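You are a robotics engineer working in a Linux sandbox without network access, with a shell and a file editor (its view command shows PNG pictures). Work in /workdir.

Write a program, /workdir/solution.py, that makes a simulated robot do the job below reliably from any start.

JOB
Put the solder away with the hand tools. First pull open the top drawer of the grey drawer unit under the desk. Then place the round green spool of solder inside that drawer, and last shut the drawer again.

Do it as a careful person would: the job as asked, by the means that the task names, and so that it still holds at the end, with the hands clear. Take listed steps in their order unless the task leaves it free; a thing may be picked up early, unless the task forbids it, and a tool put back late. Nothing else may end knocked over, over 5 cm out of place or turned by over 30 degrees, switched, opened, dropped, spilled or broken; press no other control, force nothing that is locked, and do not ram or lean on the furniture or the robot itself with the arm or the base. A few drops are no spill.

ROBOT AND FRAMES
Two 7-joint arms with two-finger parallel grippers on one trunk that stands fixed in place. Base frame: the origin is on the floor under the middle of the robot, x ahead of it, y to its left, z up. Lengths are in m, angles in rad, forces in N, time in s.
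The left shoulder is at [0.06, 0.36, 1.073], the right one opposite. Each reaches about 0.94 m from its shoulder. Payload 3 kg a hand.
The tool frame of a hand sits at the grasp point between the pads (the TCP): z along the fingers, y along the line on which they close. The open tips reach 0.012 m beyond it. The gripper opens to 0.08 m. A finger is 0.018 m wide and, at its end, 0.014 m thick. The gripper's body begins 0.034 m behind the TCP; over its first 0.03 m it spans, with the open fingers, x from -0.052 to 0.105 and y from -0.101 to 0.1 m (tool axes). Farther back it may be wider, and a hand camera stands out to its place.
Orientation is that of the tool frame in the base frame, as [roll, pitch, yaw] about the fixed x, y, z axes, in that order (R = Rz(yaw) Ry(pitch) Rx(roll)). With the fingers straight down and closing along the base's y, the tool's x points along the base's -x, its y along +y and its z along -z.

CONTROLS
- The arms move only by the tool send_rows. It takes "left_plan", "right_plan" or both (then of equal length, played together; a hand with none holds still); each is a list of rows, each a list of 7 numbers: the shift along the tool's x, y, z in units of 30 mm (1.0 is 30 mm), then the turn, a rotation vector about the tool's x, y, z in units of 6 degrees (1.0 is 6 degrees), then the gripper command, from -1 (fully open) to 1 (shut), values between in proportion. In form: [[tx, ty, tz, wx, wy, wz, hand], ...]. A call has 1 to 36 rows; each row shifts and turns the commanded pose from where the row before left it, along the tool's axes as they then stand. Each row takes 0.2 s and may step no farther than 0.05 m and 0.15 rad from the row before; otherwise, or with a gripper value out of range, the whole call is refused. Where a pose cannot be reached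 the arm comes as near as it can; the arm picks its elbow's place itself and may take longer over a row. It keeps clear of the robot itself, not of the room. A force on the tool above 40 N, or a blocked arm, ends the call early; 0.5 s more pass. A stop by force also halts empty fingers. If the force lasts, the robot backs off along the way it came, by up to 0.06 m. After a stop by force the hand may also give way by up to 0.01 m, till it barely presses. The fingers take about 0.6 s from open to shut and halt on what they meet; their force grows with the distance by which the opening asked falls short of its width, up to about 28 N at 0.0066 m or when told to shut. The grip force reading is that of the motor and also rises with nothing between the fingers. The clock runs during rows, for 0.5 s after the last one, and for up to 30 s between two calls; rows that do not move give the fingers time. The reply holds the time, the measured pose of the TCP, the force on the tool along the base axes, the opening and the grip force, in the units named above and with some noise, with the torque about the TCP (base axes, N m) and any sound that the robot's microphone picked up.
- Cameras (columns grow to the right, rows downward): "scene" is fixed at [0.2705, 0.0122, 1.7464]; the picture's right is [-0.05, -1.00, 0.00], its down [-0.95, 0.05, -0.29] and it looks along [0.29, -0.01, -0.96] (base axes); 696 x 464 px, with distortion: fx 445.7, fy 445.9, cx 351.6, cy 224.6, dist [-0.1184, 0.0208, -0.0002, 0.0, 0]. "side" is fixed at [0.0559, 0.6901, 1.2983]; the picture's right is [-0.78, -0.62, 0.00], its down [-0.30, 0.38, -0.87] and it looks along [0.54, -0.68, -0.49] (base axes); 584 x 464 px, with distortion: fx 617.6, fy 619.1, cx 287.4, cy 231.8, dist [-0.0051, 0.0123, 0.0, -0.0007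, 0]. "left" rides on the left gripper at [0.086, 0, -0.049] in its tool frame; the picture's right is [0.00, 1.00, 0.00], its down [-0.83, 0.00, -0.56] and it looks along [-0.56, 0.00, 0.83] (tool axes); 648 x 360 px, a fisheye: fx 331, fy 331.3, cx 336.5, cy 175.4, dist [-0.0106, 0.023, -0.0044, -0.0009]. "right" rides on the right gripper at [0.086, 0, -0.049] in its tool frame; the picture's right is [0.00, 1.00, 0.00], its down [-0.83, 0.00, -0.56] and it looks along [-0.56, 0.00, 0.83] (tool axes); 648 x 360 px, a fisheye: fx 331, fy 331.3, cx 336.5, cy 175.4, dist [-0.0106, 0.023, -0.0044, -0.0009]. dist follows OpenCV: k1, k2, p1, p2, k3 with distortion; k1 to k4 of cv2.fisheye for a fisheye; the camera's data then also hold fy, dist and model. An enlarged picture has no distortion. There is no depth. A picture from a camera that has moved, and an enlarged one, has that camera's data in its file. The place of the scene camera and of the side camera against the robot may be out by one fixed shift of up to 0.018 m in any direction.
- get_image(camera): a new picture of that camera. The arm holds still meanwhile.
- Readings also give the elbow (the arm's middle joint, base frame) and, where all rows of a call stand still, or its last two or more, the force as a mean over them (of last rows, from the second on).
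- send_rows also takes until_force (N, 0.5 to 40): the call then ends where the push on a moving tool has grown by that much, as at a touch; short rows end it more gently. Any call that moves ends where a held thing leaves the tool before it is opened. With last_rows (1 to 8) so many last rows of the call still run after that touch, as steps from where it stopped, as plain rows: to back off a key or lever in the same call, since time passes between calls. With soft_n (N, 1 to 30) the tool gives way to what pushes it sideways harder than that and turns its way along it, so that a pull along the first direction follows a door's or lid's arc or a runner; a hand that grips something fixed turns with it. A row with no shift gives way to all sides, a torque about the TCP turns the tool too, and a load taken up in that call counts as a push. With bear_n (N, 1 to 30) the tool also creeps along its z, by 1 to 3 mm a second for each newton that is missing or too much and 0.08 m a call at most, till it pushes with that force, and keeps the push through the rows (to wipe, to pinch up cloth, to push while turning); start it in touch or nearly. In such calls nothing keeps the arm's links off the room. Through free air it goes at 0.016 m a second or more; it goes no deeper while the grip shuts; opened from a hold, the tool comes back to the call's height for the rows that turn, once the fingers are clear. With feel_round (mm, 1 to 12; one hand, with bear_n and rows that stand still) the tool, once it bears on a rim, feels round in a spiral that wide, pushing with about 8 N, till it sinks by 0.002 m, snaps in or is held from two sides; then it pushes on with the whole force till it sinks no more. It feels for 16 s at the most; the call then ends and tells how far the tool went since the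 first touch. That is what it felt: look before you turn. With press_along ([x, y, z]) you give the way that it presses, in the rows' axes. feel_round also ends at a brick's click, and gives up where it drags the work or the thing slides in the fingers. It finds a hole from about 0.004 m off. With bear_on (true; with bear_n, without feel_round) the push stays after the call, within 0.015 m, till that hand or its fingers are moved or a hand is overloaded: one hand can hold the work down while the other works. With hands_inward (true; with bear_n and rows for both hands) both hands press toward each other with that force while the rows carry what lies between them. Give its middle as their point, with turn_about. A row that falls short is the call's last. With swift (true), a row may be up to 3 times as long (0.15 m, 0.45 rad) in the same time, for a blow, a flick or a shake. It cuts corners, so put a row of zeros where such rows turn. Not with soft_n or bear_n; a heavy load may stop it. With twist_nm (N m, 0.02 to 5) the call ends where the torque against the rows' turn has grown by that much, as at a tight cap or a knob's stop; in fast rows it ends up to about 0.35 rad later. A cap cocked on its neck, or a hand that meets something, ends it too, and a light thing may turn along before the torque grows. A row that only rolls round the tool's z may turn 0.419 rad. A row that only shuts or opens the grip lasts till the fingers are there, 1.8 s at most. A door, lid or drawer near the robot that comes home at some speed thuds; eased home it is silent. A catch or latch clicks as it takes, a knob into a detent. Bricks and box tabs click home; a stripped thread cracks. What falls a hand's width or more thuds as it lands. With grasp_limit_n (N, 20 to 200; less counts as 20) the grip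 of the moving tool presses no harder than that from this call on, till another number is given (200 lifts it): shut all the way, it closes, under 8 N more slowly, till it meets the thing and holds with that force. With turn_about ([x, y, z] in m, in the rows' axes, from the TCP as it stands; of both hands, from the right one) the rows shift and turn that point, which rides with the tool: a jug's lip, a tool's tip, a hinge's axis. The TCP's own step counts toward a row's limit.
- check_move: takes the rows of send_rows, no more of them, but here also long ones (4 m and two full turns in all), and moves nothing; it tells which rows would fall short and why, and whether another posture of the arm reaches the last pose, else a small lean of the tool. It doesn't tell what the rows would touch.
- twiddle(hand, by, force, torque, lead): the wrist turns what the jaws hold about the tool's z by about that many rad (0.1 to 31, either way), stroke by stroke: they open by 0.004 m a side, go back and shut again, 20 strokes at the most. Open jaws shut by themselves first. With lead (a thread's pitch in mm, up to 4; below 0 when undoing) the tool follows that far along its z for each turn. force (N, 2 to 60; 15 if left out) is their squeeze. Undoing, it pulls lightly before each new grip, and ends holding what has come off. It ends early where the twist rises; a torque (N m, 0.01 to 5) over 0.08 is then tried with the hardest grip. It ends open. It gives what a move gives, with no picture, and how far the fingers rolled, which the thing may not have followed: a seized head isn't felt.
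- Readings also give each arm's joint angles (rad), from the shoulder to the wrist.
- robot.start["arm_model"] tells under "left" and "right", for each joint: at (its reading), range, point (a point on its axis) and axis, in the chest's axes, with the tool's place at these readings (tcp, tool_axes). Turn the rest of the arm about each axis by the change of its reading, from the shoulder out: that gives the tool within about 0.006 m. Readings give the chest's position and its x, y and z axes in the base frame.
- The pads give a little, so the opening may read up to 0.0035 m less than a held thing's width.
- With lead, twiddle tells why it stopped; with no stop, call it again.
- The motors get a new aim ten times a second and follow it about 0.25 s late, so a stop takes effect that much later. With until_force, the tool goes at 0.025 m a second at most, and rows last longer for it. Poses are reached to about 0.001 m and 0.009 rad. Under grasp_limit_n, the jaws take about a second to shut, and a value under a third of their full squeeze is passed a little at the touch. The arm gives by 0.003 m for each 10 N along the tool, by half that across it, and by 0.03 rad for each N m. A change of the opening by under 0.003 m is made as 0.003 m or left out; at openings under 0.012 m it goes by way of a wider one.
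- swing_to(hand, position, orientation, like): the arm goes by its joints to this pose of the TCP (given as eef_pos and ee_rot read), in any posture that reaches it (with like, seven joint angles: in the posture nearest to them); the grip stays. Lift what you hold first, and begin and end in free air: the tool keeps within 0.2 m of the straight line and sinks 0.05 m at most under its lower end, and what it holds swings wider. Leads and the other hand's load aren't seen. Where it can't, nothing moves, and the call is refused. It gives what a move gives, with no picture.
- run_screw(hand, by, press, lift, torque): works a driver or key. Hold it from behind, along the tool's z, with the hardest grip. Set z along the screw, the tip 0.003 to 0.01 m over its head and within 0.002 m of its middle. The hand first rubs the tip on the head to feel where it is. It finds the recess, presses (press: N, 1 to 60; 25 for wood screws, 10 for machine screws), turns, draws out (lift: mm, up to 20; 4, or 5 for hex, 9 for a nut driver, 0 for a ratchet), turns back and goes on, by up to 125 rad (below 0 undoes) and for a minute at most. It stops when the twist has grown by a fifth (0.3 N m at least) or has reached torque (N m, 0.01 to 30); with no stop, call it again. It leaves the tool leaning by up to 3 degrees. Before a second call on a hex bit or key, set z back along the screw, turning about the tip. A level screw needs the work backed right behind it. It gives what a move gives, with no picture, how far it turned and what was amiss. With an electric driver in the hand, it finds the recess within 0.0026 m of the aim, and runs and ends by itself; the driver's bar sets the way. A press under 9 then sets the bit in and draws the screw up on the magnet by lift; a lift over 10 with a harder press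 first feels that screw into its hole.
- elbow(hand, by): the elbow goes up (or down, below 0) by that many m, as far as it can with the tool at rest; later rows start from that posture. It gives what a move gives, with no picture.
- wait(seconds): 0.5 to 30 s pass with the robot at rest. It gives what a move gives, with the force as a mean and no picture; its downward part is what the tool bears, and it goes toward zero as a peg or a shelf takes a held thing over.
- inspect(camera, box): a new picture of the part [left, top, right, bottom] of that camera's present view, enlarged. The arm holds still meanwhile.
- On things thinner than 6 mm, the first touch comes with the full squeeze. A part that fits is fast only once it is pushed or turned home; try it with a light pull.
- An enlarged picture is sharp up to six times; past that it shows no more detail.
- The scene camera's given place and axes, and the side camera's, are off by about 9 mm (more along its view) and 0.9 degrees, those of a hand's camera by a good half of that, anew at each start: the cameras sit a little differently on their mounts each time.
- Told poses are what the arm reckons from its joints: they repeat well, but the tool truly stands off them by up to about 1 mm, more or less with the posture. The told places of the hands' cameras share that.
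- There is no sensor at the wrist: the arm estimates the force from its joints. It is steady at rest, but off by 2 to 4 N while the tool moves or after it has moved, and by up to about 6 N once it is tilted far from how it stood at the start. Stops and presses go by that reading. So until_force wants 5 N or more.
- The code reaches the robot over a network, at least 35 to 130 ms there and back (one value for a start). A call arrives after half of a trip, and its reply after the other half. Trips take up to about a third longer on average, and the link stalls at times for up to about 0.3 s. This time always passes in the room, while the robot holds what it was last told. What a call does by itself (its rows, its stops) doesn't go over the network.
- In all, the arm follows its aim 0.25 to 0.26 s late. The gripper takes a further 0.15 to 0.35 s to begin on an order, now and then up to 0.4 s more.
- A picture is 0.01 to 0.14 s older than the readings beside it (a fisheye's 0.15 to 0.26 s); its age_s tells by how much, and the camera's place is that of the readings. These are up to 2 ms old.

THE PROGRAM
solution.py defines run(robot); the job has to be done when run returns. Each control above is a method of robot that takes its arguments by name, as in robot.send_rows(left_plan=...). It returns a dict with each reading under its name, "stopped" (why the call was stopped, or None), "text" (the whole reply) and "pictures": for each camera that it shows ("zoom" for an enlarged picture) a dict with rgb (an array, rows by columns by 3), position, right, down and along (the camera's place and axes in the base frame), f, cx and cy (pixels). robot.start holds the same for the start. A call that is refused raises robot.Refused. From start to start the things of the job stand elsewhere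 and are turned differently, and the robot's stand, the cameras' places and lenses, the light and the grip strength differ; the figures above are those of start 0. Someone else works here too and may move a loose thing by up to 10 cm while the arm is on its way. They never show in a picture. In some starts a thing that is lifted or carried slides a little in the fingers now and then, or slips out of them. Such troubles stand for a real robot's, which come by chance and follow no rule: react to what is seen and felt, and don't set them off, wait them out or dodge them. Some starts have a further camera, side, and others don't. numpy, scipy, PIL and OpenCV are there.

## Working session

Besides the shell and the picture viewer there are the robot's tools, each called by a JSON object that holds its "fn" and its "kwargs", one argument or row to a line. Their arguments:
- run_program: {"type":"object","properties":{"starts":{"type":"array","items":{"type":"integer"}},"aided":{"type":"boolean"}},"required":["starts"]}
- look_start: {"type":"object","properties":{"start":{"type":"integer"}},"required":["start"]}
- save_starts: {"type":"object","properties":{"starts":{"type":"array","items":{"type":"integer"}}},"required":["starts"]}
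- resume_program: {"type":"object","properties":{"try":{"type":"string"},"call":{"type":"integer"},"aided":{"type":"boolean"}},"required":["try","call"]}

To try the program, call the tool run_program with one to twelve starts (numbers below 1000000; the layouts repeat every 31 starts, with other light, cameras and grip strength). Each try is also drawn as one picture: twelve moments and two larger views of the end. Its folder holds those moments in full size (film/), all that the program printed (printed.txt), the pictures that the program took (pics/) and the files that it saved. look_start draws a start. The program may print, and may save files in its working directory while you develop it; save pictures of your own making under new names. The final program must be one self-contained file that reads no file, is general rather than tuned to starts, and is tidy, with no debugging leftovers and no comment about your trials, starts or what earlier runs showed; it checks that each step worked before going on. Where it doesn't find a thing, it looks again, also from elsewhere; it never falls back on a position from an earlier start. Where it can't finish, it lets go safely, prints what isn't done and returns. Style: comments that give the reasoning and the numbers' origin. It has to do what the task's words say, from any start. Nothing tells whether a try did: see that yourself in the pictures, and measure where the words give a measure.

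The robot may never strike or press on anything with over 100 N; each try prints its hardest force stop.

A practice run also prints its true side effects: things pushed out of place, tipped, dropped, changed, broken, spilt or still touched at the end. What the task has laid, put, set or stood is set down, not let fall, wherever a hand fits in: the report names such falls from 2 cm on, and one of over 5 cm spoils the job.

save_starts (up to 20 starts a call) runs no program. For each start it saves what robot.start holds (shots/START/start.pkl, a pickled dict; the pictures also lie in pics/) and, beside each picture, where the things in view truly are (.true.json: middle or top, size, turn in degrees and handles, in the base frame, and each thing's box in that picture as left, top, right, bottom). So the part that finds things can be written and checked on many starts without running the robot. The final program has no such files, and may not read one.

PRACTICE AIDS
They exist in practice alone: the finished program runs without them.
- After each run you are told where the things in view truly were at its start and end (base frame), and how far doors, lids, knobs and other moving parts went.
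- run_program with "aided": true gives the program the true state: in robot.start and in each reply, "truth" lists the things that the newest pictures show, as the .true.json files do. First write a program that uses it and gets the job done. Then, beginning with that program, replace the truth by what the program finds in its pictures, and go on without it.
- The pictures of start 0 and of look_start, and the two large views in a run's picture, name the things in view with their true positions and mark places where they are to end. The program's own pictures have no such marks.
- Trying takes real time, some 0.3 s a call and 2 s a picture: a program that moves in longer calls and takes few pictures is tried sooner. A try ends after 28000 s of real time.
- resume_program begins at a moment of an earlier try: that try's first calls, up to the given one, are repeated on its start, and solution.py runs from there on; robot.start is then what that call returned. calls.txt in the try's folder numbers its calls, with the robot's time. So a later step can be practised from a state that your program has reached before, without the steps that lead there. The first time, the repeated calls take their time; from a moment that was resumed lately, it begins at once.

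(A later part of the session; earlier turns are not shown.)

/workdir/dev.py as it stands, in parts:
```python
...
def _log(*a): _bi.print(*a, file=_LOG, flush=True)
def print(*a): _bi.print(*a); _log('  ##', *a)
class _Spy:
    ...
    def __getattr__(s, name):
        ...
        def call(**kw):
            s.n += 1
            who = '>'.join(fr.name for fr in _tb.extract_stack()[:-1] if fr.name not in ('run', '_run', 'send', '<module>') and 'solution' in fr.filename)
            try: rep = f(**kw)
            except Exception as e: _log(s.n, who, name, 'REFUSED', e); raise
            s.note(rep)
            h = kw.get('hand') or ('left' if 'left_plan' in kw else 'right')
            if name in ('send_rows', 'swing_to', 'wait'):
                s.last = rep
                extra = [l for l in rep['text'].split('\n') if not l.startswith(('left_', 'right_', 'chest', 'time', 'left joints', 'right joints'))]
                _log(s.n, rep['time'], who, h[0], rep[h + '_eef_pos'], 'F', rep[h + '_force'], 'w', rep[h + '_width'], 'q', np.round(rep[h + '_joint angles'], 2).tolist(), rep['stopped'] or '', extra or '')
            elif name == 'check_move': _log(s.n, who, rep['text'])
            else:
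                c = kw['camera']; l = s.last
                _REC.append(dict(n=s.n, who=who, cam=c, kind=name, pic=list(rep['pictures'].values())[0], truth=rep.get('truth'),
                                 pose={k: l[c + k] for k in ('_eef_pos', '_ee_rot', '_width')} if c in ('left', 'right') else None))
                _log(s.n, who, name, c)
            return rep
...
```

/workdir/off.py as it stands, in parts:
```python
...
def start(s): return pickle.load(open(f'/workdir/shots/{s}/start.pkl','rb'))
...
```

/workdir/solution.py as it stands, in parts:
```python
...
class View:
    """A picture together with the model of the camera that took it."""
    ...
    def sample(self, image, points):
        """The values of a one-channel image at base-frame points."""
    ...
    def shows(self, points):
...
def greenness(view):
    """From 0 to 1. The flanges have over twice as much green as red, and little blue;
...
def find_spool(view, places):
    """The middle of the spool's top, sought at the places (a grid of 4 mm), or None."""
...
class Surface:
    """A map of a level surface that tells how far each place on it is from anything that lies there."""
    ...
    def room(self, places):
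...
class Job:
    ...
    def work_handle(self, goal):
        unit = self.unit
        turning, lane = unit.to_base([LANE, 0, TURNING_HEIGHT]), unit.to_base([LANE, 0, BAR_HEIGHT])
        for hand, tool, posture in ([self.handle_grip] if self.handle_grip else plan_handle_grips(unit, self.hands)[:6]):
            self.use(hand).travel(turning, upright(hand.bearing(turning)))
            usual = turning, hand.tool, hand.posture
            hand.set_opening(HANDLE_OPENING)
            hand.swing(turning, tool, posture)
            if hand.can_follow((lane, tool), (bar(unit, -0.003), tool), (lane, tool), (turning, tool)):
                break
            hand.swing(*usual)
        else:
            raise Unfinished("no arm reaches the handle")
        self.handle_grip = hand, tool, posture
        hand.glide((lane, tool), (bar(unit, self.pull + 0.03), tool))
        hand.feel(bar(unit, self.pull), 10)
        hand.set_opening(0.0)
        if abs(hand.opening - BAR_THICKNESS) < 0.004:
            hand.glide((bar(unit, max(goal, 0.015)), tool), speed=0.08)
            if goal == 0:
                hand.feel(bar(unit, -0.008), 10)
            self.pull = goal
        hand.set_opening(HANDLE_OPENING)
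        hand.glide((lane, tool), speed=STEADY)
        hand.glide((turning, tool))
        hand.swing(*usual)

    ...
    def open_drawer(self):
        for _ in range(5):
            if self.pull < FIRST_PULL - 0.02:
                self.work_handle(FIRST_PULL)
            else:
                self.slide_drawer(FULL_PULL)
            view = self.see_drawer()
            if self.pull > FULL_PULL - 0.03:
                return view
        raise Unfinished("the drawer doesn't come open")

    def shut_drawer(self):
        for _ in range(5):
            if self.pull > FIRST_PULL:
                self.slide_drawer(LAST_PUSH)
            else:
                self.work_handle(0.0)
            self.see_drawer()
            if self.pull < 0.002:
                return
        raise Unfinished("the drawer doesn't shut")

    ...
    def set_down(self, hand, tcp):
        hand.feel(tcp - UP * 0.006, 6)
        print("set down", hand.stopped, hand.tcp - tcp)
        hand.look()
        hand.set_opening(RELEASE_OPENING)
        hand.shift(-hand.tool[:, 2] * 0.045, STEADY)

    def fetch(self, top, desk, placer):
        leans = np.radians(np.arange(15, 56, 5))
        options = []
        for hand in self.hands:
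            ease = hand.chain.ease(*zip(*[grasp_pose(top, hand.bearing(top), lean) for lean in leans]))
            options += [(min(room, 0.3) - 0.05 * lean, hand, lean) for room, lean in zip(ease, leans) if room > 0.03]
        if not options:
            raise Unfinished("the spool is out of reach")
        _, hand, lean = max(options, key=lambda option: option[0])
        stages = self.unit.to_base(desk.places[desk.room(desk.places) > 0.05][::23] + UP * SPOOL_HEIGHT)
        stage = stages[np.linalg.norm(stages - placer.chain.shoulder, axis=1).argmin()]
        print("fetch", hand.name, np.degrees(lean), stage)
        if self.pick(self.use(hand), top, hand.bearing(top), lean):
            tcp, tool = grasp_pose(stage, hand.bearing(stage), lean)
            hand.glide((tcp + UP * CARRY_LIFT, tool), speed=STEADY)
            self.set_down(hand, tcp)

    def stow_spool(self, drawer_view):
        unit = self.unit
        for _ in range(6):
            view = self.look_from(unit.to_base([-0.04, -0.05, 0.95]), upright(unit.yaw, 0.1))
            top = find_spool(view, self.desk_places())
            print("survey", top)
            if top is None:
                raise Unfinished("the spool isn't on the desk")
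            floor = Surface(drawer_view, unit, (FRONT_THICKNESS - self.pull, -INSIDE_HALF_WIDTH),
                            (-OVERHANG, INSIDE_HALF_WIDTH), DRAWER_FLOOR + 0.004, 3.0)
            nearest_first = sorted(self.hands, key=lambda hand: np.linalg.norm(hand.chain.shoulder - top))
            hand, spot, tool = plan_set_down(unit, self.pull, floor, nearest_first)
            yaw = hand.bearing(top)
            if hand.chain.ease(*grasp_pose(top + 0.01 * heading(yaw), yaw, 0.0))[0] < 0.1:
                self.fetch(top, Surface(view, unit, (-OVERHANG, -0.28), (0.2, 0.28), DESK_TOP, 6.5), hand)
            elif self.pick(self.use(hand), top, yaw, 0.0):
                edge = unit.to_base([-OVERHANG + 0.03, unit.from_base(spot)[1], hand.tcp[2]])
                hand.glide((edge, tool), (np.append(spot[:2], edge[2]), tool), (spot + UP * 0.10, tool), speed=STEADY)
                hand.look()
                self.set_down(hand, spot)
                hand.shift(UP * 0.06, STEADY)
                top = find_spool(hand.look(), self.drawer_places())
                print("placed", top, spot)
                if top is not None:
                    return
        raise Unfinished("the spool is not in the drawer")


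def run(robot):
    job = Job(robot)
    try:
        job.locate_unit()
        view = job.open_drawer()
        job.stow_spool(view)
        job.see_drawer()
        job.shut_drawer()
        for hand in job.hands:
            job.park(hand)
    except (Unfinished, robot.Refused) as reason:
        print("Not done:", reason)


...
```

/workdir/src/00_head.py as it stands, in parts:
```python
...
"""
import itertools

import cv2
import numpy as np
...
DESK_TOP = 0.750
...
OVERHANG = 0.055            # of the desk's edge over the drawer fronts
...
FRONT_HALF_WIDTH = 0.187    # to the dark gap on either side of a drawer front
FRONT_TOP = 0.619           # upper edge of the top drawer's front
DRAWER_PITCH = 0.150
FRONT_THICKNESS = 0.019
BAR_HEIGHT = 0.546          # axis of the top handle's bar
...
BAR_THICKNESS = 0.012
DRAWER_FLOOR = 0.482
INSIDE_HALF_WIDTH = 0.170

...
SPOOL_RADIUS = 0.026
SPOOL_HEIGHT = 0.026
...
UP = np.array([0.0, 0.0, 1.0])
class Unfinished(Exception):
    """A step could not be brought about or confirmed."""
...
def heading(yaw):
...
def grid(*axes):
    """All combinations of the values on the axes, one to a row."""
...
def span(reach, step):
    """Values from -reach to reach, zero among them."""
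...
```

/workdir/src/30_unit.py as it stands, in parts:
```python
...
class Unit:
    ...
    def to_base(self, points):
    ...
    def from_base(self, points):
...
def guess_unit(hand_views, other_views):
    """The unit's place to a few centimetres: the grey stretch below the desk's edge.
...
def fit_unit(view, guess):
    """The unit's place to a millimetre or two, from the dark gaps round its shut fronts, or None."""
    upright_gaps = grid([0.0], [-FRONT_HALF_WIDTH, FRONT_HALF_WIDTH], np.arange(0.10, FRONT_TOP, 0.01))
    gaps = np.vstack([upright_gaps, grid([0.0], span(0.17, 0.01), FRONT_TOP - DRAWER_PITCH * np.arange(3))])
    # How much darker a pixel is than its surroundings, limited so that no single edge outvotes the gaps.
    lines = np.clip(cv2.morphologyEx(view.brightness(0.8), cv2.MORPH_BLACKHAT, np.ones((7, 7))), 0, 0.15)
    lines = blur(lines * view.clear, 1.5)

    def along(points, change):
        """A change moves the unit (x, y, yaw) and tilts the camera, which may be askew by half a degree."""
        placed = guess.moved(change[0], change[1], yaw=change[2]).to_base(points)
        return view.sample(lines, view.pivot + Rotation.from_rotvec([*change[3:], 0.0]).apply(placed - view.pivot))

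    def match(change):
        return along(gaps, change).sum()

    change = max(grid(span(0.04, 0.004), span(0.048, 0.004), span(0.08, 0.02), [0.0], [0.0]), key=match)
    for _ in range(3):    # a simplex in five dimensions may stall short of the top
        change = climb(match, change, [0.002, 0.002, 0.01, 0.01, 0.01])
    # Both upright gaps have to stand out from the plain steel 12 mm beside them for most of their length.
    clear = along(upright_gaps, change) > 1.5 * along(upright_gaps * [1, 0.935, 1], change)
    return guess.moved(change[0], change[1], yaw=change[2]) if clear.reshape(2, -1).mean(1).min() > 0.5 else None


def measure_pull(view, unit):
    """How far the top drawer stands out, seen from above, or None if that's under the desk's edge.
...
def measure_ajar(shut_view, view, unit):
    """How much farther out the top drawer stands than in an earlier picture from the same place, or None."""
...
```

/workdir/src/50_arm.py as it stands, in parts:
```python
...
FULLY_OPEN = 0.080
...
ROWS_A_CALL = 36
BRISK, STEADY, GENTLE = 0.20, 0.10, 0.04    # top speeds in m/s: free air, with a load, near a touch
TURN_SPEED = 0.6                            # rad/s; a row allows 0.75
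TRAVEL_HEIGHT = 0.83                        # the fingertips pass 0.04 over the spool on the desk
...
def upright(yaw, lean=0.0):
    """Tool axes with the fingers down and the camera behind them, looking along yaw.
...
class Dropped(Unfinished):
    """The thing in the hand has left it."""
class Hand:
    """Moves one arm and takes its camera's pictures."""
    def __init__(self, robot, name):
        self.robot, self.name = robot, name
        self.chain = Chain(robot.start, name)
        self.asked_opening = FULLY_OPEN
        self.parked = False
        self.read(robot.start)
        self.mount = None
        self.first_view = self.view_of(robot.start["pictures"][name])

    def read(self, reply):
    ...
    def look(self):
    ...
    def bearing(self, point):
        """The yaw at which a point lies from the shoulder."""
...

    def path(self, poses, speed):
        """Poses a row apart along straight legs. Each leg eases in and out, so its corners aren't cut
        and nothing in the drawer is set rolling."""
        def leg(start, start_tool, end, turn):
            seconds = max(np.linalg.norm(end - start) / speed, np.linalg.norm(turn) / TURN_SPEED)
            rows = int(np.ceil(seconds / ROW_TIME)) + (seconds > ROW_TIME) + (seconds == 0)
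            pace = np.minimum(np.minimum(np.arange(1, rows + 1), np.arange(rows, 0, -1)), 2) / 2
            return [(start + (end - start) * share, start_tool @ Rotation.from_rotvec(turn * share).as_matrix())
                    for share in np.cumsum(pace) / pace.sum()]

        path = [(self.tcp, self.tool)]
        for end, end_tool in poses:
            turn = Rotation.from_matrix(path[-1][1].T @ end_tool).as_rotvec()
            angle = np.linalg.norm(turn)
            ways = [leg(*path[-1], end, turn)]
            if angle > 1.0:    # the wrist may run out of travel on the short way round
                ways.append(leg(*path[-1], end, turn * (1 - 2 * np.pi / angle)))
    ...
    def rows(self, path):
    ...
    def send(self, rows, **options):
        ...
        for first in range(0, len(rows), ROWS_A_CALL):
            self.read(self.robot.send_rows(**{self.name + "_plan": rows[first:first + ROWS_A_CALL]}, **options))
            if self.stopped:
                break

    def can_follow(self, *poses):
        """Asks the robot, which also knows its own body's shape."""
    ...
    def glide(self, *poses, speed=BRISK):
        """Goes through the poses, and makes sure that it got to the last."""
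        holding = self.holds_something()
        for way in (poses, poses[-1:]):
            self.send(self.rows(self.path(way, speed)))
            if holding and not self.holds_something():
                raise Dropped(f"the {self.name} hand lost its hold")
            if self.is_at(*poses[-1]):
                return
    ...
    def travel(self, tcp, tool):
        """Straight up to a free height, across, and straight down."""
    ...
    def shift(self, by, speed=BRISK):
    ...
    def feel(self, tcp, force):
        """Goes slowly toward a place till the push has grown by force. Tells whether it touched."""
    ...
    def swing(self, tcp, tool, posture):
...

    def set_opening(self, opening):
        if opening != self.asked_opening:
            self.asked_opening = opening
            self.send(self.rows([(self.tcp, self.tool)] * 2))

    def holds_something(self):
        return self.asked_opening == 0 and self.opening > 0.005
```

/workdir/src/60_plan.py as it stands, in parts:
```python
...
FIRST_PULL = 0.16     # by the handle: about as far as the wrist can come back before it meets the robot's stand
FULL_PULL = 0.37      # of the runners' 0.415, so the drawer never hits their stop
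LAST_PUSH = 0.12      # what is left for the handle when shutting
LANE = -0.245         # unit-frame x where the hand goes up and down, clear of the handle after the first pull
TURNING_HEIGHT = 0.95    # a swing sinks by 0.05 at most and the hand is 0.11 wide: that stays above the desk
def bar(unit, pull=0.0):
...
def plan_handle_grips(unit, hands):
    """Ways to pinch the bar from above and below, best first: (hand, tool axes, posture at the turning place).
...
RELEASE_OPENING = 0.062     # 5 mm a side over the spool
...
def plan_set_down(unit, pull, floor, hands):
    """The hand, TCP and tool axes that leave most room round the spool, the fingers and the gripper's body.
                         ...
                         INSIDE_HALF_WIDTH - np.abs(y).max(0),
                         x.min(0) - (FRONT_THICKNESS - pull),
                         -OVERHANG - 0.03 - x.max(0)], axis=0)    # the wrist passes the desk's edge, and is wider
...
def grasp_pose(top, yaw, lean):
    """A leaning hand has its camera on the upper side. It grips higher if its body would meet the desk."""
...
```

```bash
cd /workdir && python - <<'E'
p='src/00_head.py';s=open(p).read()
s=s.replace('''FRONT_TOP = 0.619           # upper edge of the top drawer's front
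''','''TOP_GAP = 0.619             # height of the gap over the top drawer
FRONT_TOP = 0.614           # height of that drawer's front
''').replace("FRONT_THICKNESS = 0.019","FRONT_THICKNESS = 0.016").replace("INSIDE_HALF_WIDTH = 0.170","INSIDE_FRONT = 0.020        # from the outer face of the front\nINSIDE_HALF_WIDTH = 0.170")
open(p,'w').write(s)
p='src/30_unit.py';s=open(p).read()
s=s.replace("FRONT_TOP - DRAWER_PITCH","TOP_GAP - DRAWER_PITCH")
open(p,'w').write(s)
p='src/60_plan.py';s=open(p).read()
s=s.replace("(FRONT_THICKNESS - pull)","(INSIDE_FRONT - pull)")
open(p,'w').write(s)

p='src/50_arm.py';s=open(p).read()
s=s.replace('''        self.parked = False
        self.read(robot.start)''','''        self.held = 0.0    # the width of what is in the fingers
        self.parked = False
        self.read(robot.start)''')
s=s.replace('''**options))
            if self.stopped:''','''**options))
            if self.opening < 0.7 * self.held:
                self.held = 0.0
                raise Dropped(f"the {self.name} hand lost its hold")
            if self.stopped:''')
s=s.replace('''        holding = self.holds_something()
''','').replace('''            if holding and not self.holds_something():
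                raise Dropped(f"the {self.name} hand lost its hold")
''','')
s=s[:s.index("    def set_opening")]+'''    def set_opening(self, opening):
        self.held = 0.0
        if opening != self.asked_opening:
            self.asked_opening = opening
            for _ in range(2):    # a stop by force halts the fingers
                self.send(self.rows([(self.tcp, self.tool)] * 2))
                if not self.stopped:
                    break

    def grip(self, least, most):
        """Shuts the fingers and tells whether they have met something of that width."""
        self.set_opening(0.0)
        self.held = self.opening if least < self.opening < most else 0.0
        return self.held > 0

'''
s=s.replace('''    def path(self''','''    def shortfall(self, tcp, tool, room):
        """How far a pose has to be drawn toward the shoulder to leave that much room in all joints."""
        backs = np.arange(0, 0.3, 0.002)
        ease = self.chain.ease(tcp - np.outer(backs, heading(self.bearing(tcp))), [tool] * len(backs))
        return min(backs[ease > room], default=np.inf)

    def path(self''')
open(p,'w').write(s)
E
cat > src/70_job.py <<'E'
# ---------------------------------------------------------------- the job

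HANDLE_OPENING = 0.036
CARRY_LIFT = 0.025
MOST_SHORT = 0.024


class Job:
    def __init__(self, robot):
        self.robot = robot
        self.hands = [Hand(robot, "left"), Hand(robot, "right")]
        self.unit = None
        self.pull = 0.0
        self.survey = None
        self.drawer_view = None
        self.handle_grip = None
        self.taken_from = None

    # ---- sharing the room between the arms

    def park(self, hand):
        if not hand.parked:
            hand.travel(hand.chain.shoulder * [0, 1.2, 0] + [0.40, 0.0, 1.02], upright(0.0))
            hand.parked = True

    def use(self, hand):
        self.hands.sort(key=lambda other: other is not hand)
        self.park(self.hands[1])
        return hand

    def handiest(self, *poses):
        tcps, tools = zip(*poses)
        return self.use(max(self.hands, key=lambda hand: min(hand.chain.ease(tcps, tools).min(), 0.15)))

    def look_from(self, tcp, tool):
        hand = self.handiest((tcp, tool))
        hand.travel(tcp - min(hand.shortfall(tcp, tool, 0.15), 0.3) * heading(hand.bearing(tcp)), tool)
        hand.set_opening(FULLY_OPEN)
        return hand.look()

    # ---- the drawer

    def locate_unit(self):
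        views, scene = [hand.first_view for hand in self.hands], View(self.robot.start["pictures"]["scene"])
        for glance in (None, -0.7, 0.7, 0.0):
            if glance is not None:
                views.append(self.look_from(0.5 * heading(glance) + UP, upright(glance)))
            guess = guess_unit(views, [scene])
            self.hands.sort(key=lambda hand: np.linalg.norm(hand.chain.shoulder - guess.origin))
            views.append(self.look_from(guess.to_base([-0.27, 0.0, TRAVEL_HEIGHT]), upright(guess.yaw)))
            self.unit = fit_unit(views[-1], guess)
            if self.unit is not None:
                hand = self.hands[0]
                self.survey = hand, (hand.tcp, hand.tool), views[-1]
                return
        raise Unfinished("the drawer unit was not found")

    def look_at_fronts(self):
        hand, pose, shut_view = self.survey
        self.use(hand).travel(*pose)
        hand.set_opening(FULLY_OPEN)
        return measure_ajar(shut_view, hand.look(), self.unit)

    def look_into_drawer(self, pull):
        share = np.interp(pull, [FIRST_PULL, FULL_PULL], [0, 1])
        tcp = self.unit.to_base([0.07 * share - pull, 0.0, TRAVEL_HEIGHT - 0.05 * share])
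        self.drawer_view = self.look_from(tcp, upright(self.unit.yaw, -0.2 * share))
        return measure_pull(self.drawer_view, self.unit)

    def see_drawer(self):
        for expected in (self.pull, FIRST_PULL, 0.0, FULL_PULL):
            pull = self.look_at_fronts() if expected < 0.075 else self.look_into_drawer(expected)
            print("pull", expected, pull)
            if pull is not None:
                self.pull = pull
                return
        raise Unfinished("the pictures don't show how far the drawer is out")

    def on_lane(self, height):
        return self.unit.to_base([LANE, 0.0, height])

    @contextmanager
    def before_handle(self, opening):
        turning, lane = self.on_lane(TURNING_HEIGHT), self.on_lane(BAR_HEIGHT)
        for hand, tool, posture in [self.handle_grip] if self.handle_grip else plan_handle_grips(self.unit, self.hands)[:6]:
            self.use(hand).travel(turning, upright(hand.bearing(turning)))
            usual = turning, hand.tool, hand.posture
            hand.set_opening(opening)
            hand.swing(turning, tool, posture)
            if hand.can_follow((lane, tool), (bar(self.unit, -0.003), tool), (lane, tool), (turning, tool)):
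                break
            hand.swing(*usual)
        else:
            raise Unfinished("no arm reaches the handle")
        self.handle_grip = hand, tool, posture
        hand.glide((lane, tool))
        try:
            yield hand, tool
        finally:
            hand.set_opening(opening)
            hand.glide((lane, tool), speed=STEADY)
            hand.glide((turning, tool))
            hand.swing(*usual)

    def pull_handle(self):
        with self.before_handle(HANDLE_OPENING) as (hand, tool), suppress(Dropped):
            hand.glide((bar(self.unit, self.pull + 0.03), tool))
            hand.feel(bar(self.unit, self.pull), 10)
            if hand.grip(BAR_THICKNESS - 0.004, BAR_THICKNESS + 0.004):
                hand.glide((bar(self.unit, FIRST_PULL), tool), speed=SLIDING)
                self.pull = FIRST_PULL

    def push_handle(self):
        with self.before_handle(0.0) as (hand, tool):
            def touching(pull):
                return bar(self.unit, pull) - tool[:, 2] * (0.012 + BAR_THICKNESS / 2)

            hand.glide((touching(self.pull + 0.015), tool), speed=STEADY)
            hand.glide((touching(0.025), tool), speed=SLIDING)
            hand.feel(touching(-0.008), 12)
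            self.pull = 0.0

    def slide_drawer(self, goal):
        def at_front(pull, offset, height=FRONT_TOP - 0.008):
            lean = np.radians(np.interp(pull, [FIRST_PULL, FULL_PULL], [15, 0]))
            return self.unit.to_base([offset - pull, 0.0, height]), upright(self.unit.yaw, lean)

        touch, gap = (FRONT_THICKNESS + 0.009, 0.015) if goal > self.pull else (-0.012, -0.015)
        first, last = at_front(self.pull, touch + gap), at_front(goal, touch)
        hand = self.handiest(first, last)
        hand.set_opening(0.0)
        hand.travel(*at_front(self.pull, touch + gap, FRONT_TOP + 0.03))
        if not hand.feel(first[0], 10):
            hand.glide(last, speed=SLIDING)
            hand.glide(at_front(goal, touch + gap))
            self.pull = goal

    def open_drawer(self):
        for _ in range(5):
            if self.pull < FIRST_PULL - 0.02:
                self.pull_handle()
            else:
                self.slide_drawer(FULL_PULL)
            self.see_drawer()
            if self.pull > FULL_PULL - 0.03:
                return
        raise Unfinished("the drawer doesn't come open")

    def shut_drawer(self):
        for _ in range(5):
            if self.pull > FIRST_PULL:
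                self.slide_drawer(LAST_PUSH)
            else:
                self.push_handle()
            self.see_drawer()
            if self.pull < 0.002:
                return
        raise Unfinished("the drawer doesn't shut")

    # ---- the spool

    def desk_places(self):
        return self.unit.to_base(grid(np.arange(-0.07, 0.6, 0.004), np.arange(-0.5, 0.8, 0.004), [DESK_TOP + SPOOL_HEIGHT]))

    def green_in_drawer(self):
        places = grid(np.arange(-self.pull, 0.05, 0.002), span(INSIDE_HALF_WIDTH, 0.002), [DRAWER_FLOOR + SPOOL_HEIGHT])
        view = self.drawer_view
        area = (view.sample(greenness(view), self.unit.to_base(places)) * view.shows(self.unit.to_base(places))).sum() * 0.002 ** 2
        print("green", area * 1e4)
        return area

    def locate_spool(self):
        for along_desk in (-0.05, -0.25, 0.25, 0.55):
            view = self.look_from(self.unit.to_base([-0.04, along_desk, 0.95]), upright(self.unit.yaw, 0.1))
            top = find_spool(view, self.desk_places())
            print("survey", top)
            if top is not None:
                return top, view
        raise Unfinished("the spool was not found")

    def pick(self, hand, top, yaw, lean):
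        def aim():
            tcp, tool = grasp_pose(top, yaw, lean)
            short = hand.shortfall(tcp, tool, 0.08)
            return (tcp - short * heading(hand.bearing(top)) if short <= (MOST_SHORT if lean else 0.004) else None), tool

        hand.set_opening(FULLY_OPEN)
        tcp, tool = aim()
        hand.travel(tcp - tool[:, 2] * 0.12, tool)
        for _ in range(4):
            top = find_spool(hand.look(), self.desk_places())
            print("spool", top)
            if top is None:
                return False
            tcp, tool = aim()
            if tcp is None:
                return False
            if np.linalg.norm(tcp - tool[:, 2] * 0.045 - hand.tcp) < 0.004:
                break
            hand.glide((tcp - tool[:, 2] * 0.045, tool), speed=STEADY)
        else:
            return False
        if not hand.feel(tcp, 10) and hand.grip(0.04, 2 * SPOOL_RADIUS + 0.004):
            self.taken_from = hand.tcp, tool
            hand.look()
            hand.shift(UP * (CARRY_LIFT if np.linalg.norm((top - hand.tcp)[:2]) < 0.007 else 0.002), STEADY)
            return True
        hand.set_opening(FULLY_OPEN)
        hand.shift(-tool[:, 2] * 0.045, STEADY)
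        return False

    def set_down(self, hand, tcp):
        hand.feel(tcp - UP * 0.006, 6)
        print("set down", bool(hand.stopped), hand.tcp - tcp)
        hand.look()
        hand.set_opening(RELEASE_OPENING)
        hand.shift(-hand.tool[:, 2] * 0.045, STEADY)

    def fetch(self, top, desk, placer):
        options = [(max(hand.shortfall(*grasp_pose(top, hand.bearing(top), lean), 0.08) + 0.01, 
                        hand.shortfall(*grasp_pose(top + 0.01 * heading(hand.bearing(top)), hand.bearing(top), lean), 0.08)), lean, hand)
                   for hand in self.hands for lean in np.radians([15, 25, 35, 45])]
        options = [(hand.shortfall(*grasp_pose(top + 0.01 * heading(hand.bearing(top)), hand.bearing(top), lean), 0.08), lean, hand)
                   for hand in self.hands for lean in np.radians([15, 25, 35, 45])]
        short, lean, hand = min(options, key=lambda option: option[:2])
        if short > MOST_SHORT + 0.01:
            raise Unfinished("the spool is out of reach")
        stages = self.unit.to_base(desk.places[desk.room(desk.places) > 0.05] + UP * SPOOL_HEIGHT)
        stage = stages[np.linalg.norm(stages - placer.chain.shoulder, axis=1).argmin()]
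        print("fetch", hand.name, np.degrees(lean), short, stage)
        if self.pick(self.use(hand), top, hand.bearing(top), lean):
            tcp, tool = grasp_pose(stage, hand.bearing(stage), lean)
            hand.glide((np.append(tcp[:2], hand.tcp[2]), tool), speed=STEADY)
            self.set_down(hand, tcp)

    def carry_spool(self):
        unit = self.unit
        top, view = self.locate_spool()
        floor = Surface(self.drawer_view, unit, (INSIDE_FRONT - self.pull, -INSIDE_HALF_WIDTH),
                        (-OVERHANG, INSIDE_HALF_WIDTH), DRAWER_FLOOR + 0.004, 3.0)
        nearest_first = sorted(self.hands, key=lambda hand: np.linalg.norm(hand.chain.shoulder - top))
        hand, spot, tool = plan_set_down(unit, self.pull, floor, nearest_first)
        yaw = hand.bearing(top)
        if hand.shortfall(*grasp_pose(top + 0.01 * heading(yaw), yaw, 0.0), 0.08) > 0:
            self.fetch(top, Surface(view, unit, (-OVERHANG, -0.28), (0.2, 0.28), DESK_TOP, 6.5), hand)
        elif self.pick(self.use(hand), top, yaw, 0.0):
            edge = unit.to_base([-OVERHANG + 0.03, unit.from_base(spot)[1], hand.tcp[2]])
            hand.glide((edge, tool), (np.append(spot[:2], edge[2]), tool), (spot + UP * 0.10, tool), speed=STEADY)
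            hand.look()
            self.set_down(hand, spot)

    def stow_spool(self):
        green_before = self.green_in_drawer()
        for _ in range(8):
            try:
                self.carry_spool()
            except Dropped:
                print("dropped")
                self.hands[0].look()
            self.see_drawer()
            if self.green_in_drawer() > green_before + 0.0003:
                return
        raise Unfinished("the spool is not in the drawer")


def run(robot):
    job = Job(robot)
    try:
        job.locate_unit()
        job.open_drawer()
        job.stow_spool()
        job.shut_drawer()
        for hand in job.hands:
            job.park(hand)
    except (Unfinished, robot.Refused) as reason:
        print("Not done:", reason)
E
python - <<'E'
p='/workdir/src/70_job.py';s=open(p).read()
a=s.index("        options = [(max(hand.shortfall");b=s.index("        options = [(hand.shortfall")
s=s[:a]+s[b:]
open(p,'w').write(s)
p='/workdir/src/50_arm.py';s=open(p).read()
s=s.replace("BRISK, STEADY, GENTLE = 0.20, 0.10, 0.04    # top speeds in m/s: free air, with a load, near a touch","BRISK, STEADY, SLIDING = 0.20, 0.10, 0.07   # top speeds in m/s: free air, with a load, with the drawer")
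open(p,'w').write(s)
p='/workdir/src/00_head.py';s=open(p).read()
s=s.replace("import itertools\n","import itertools\nfrom contextlib import contextmanager, suppress\n")
open(p,'w').write(s)
p='/workdir/dev.py';s=open(p).read()
s=s.replace("rep['stopped'] or '', extra or '')","(rep['stopped'] or '')[:110], [e[:200] for e in extra if not e.startswith(('stopped','stops so'))] or '')")
s=s.replace("                _log(s.n, who, name, c)","                _log(s.n, who, name, c, [(t['name'][:6], t.get('now', t.get('centre'))) for t in rep.get('truth') or [] if t['name'] in ('solder spool', 'top drawer unit drawer')])")
open(p,'w').write(s)
E
cat src/*.py dev.py > solution.py; python -c "import solution"; rm -f dev.log
```

```text
(no output)
```

{"fn": "run_program", "kwargs": {
  "starts": [39,24,10,12,3,29],
  "aided": true
}}

```text
start 39: the program ran to its end; ended at 9 s after 3 calls; force stops 0; side effects: none; picture: runs/009_start39/film.png
truly, at the start (base frame, m): top drawer unit drawer middle [0.955, -0.08, 0.523], slid to 0.0 (shut 0.0, open 0.415); solder spool middle [0.949, -0.326, 0.763], turned -110.0 degrees
truly, at the end (base frame, m): top drawer unit drawer middle [0.955, -0.08, 0.523], slid to 0.0 (shut 0.0, open 0.415); solder spool middle [0.949, -0.326, 0.763], turned -110.0 degrees
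truly, parts that move: top drawer unit drawer slides from 0 (shut) to 415 (open) mm: 0 at the start, 0 to 0 on the way, 0 at the end
Not done: no arm reaches the handle

start 24: the program ran to its end; ended at 214 s after 103 calls; force stops 0; side effects: none; picture: runs/009_start24/film.png
truly, at the start (base frame, m): top drawer unit drawer middle [0.905, 0.02, 0.523], slid to 0.0 (shut 0.0, open 0.415); solder spool middle [0.861, 0.02, 0.763], turned 80.0 degrees
truly, at the end (base frame, m): top drawer unit drawer middle [0.905, 0.02, 0.523], slid to -0.0 (shut 0.0, open 0.415); solder spool middle [0.916, -0.035, 0.495], turned 90.0 degrees
truly, parts that move: top drawer unit drawer slides from 0 (shut) to 415 (open) mm: 0 at the start, 0 to 368.9 on the way, -0 at the end; second drawer unit drawer slides from 0 (shut) to 415 (open) mm: 0 at the start, 0 to 0 on the way, 0 at the end; third drawer unit drawer slides from 0 (shut) to 415 (open) mm: 0 at the start, 0 to 0 on the way, 0 at the end
step 1.1324584
pull 0.16 0.15600000000000008
step 1.364985
pull 0.37 0.3700000000000003
green 0.0
survey [0.8616 0.0197 0.776 ]
margin 0.008401704944676467 0.008401704944676467
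fetch left 35.0 0.0 [0.7614 0.2497 0.776 ]
spool [0.861  0.0194 0.776 ]
spool [0.861  0.0201 0.776 ]
set down True [-0.0005 -0.0005 -0.0003]
step 1.3627994
pull 0.3700000000000003 0.3700000000000003
green 0.0
survey [0.7595 0.2483 0.776 ]
margin 0.008970079136931387 0.008970079136931387
spool [0.7613 0.2499 0.776 ]
spool [0.7615 0.2497 0.776 ]
dropped
step 1.3855243
pull 0.3700000000000003 0.3700000000000003
green 0.0
survey [0.7587 0.2483 0.776 ]
margin 0.008226889413753368 0.008226889413753368
spool [0.7605 0.2504 0.776 ]
spool [0.7604 0.2499 0.776 ]
set down True [ 0.0008 -0.0006  0.0035]
step 1.4368329
pull 0.3700000000000003 0.3700000000000003
green 26.889046
step 1.2710655
pull 0.12 0.12000000000000005
likeness 0.9762424155812149
pull 0.0 -0.0005000000000000039

start 10: the program ran to its end; ended at 9 s after 2 calls; force stops 0; side effects: none; picture: runs/009_start10/film.png
truly, at the start (base frame, m): top drawer unit drawer middle [0.69, -0.661, 0.523], slid to 0.0 (shut 0.0, open 0.415); solder spool middle [0.448, -0.708, 0.763], turned 123.0 degrees
truly, at the end (base frame, m): top drawer unit drawer middle [0.69, -0.661, 0.523], slid to 0.0 (shut 0.0, open 0.415); solder spool middle [0.448, -0.708, 0.763], turned 123.0 degrees
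truly, parts that move: top drawer unit drawer slides from 0 (shut) to 415 (open) mm: 0 at the start, 0 to 0 on the way, 0 at the end
Not done: the right hand fell short of its aim (out of reach)

start 12: the program ran to its end; ended at 161 s after 70 calls; force stops 0; side effects: none; picture: runs/009_start12/film.png
truly, at the start (base frame, m): top drawer unit drawer middle [0.661, 0.548, 0.523], slid to 0.0 (shut 0.0, open 0.415); solder spool middle [0.807, 0.334, 0.763], turned -22.0 degrees
truly, at the end (base frame, m): top drawer unit drawer middle [0.661, 0.548, 0.523], slid to -0.0 (shut 0.0, open 0.415); solder spool middle [0.706, 0.518, 0.495], turned 14.0 degrees
truly, parts that move: top drawer unit drawer slides from 0 (shut) to 415 (open) mm: 0 at the start, 0 to 370.8 on the way, -0 at the end; second drawer unit drawer slides from 0 (shut) to 415 (open) mm: 0 at the start, 0 to 0 on the way, 0 at the end; third drawer unit drawer slides from 0 (shut) to 415 (open) mm: 0 at the start, 0 to 0 on the way, 0 at the end; thrust stand throttle turns from 0 (shut) to 180 (open) degrees: 0 at the start, 0 to 0 on the way, 0 at the end
step 1.2008798
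pull 0.16 0.15700000000000008
step 1.4580748
pull 0.37 0.3700000000000003
green 0.0
survey [0.8049 0.3349 0.776 ]
margin 0.009314966104384242 0.009314966104384242
spool [0.8066 0.3346 0.776 ]
spool [0.8078 0.3344 0.776 ]
set down True [ 0.0003 -0.0004  0.0007]
step 1.4961336
pull 0.3700000000000003 0.3700000000000003
green 26.02858
step 1.1978235
pull 0.12 0.12000000000000005
likeness 0.9532133427283792
pull 0.0 -0.0025000000000000022

start 3: the program ran to its end; ended at 184 s after 86 calls; force stops 0; side effects: none; picture: runs/009_start3/film.png
truly, at the start (base frame, m): top drawer unit drawer middle [0.855, 0.02, 0.523], slid to 0.0 (shut 0.0, open 0.415); solder spool middle [0.813, 0.038, 0.763], turned -161.0 degrees
truly, at the end (base frame, m): top drawer unit drawer middle [0.855, 0.02, 0.523], slid to -0.0 (shut 0.0, open 0.415); solder spool middle [0.868, -0.033, 0.495], turned -142.0 degrees
truly, parts that move: top drawer unit drawer slides from 0 (shut) to 415 (open) mm: 0 at the start, 0 to 371.3 on the way, -0 at the end; second drawer unit drawer slides from 0 (shut) to 415 (open) mm: 0 at the start, 0 to 0 on the way, 0 at the end; third drawer unit drawer slides from 0 (shut) to 415 (open) mm: 0 at the start, 0 to 0 on the way, 0 at the end
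step 1.1300342
pull 0.16 0.15700000000000008
step 1.562156
pull 0.37 0.3700000000000003
green 0.0
survey [0.8145 0.0385 0.776 ]
margin 0.008956791841814369 0.008956791841814369
fetch left 14.999999999999998 0.0 [0.7156 0.2357 0.776 ]
spool [0.8129 0.0376 0.776 ]
spool [0.8119 0.0385 0.776 ]
dropped
step 1.5966749
pull 0.3700000000000003 0.3700000000000003
green 0.0
survey [0.7865 0.1104 0.776 ]
margin 0.009116697060473255 0.009116697060473255
spool [0.7859 0.1091 0.776 ]
spool [0.7322 0.1147 0.776 ]
spool [0.7318 0.1149 0.776 ]
set down True [ 0.0007 -0.0005  0.0005]
step 1.514741
pull 0.3700000000000003 0.3700000000000003
green 28.44314
step 1.1288955
pull 0.12 0.12000000000000005
likeness 0.974671811799292
pull 0.0 -0.0005000000000000039

start 29: the program ran to its end; ended at 148 s after 70 calls; force stops 1, the hardest at 40 N; side effects: none; picture: runs/009_start29/film.png
truly, at the start (base frame, m): top drawer unit drawer middle [0.855, -0.08, 0.523], slid to 0.0 (shut 0.0, open 0.415); solder spool middle [0.72, -0.354, 0.763], turned -26.0 degrees; flight pack middle [0.96, -0.135, 0.768], turned -76.0 degrees; flight pack middle [0.986, 0.085, 0.768], turned 94.0 degrees
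truly, at the end (base frame, m): top drawer unit drawer middle [0.855, -0.08, 0.523], slid to -0.0 (shut 0.0, open 0.415); solder spool middle [0.866, -0.132, 0.495], turned -38.0 degrees
truly, parts that move: top drawer unit drawer slides from 0 (shut) to 415 (open) mm: 0 at the start, 0 to 370 on the way, -0 at the end; second drawer unit drawer slides from 0 (shut) to 415 (open) mm: 0 at the start, 0 to 0 on the way, 0 at the end; third drawer unit drawer slides from 0 (shut) to 415 (open) mm: 0 at the start, 0 to 0 on the way, 0 at the end
step 1.2362177
pull 0.16 0.15900000000000009
step 1.7252991
pull 0.37 0.36900000000000027
green 0.0
survey [ 0.7209 -0.3529  0.776 ]
margin 0.008226889413753368 0.008226889413753368
spool [ 0.7214 -0.3535  0.776 ]
spool [ 0.7225 -0.3534  0.776 ]
set down True [0.0008 0.0007 0.0001]
step 1.7606804
pull 0.36900000000000027 0.36900000000000027
green 27.695166
step 1.3100111
pull 0.12 0.12000000000000005
likeness 0.8590212318906262
pull 0.0 0.0009999999999999948
```

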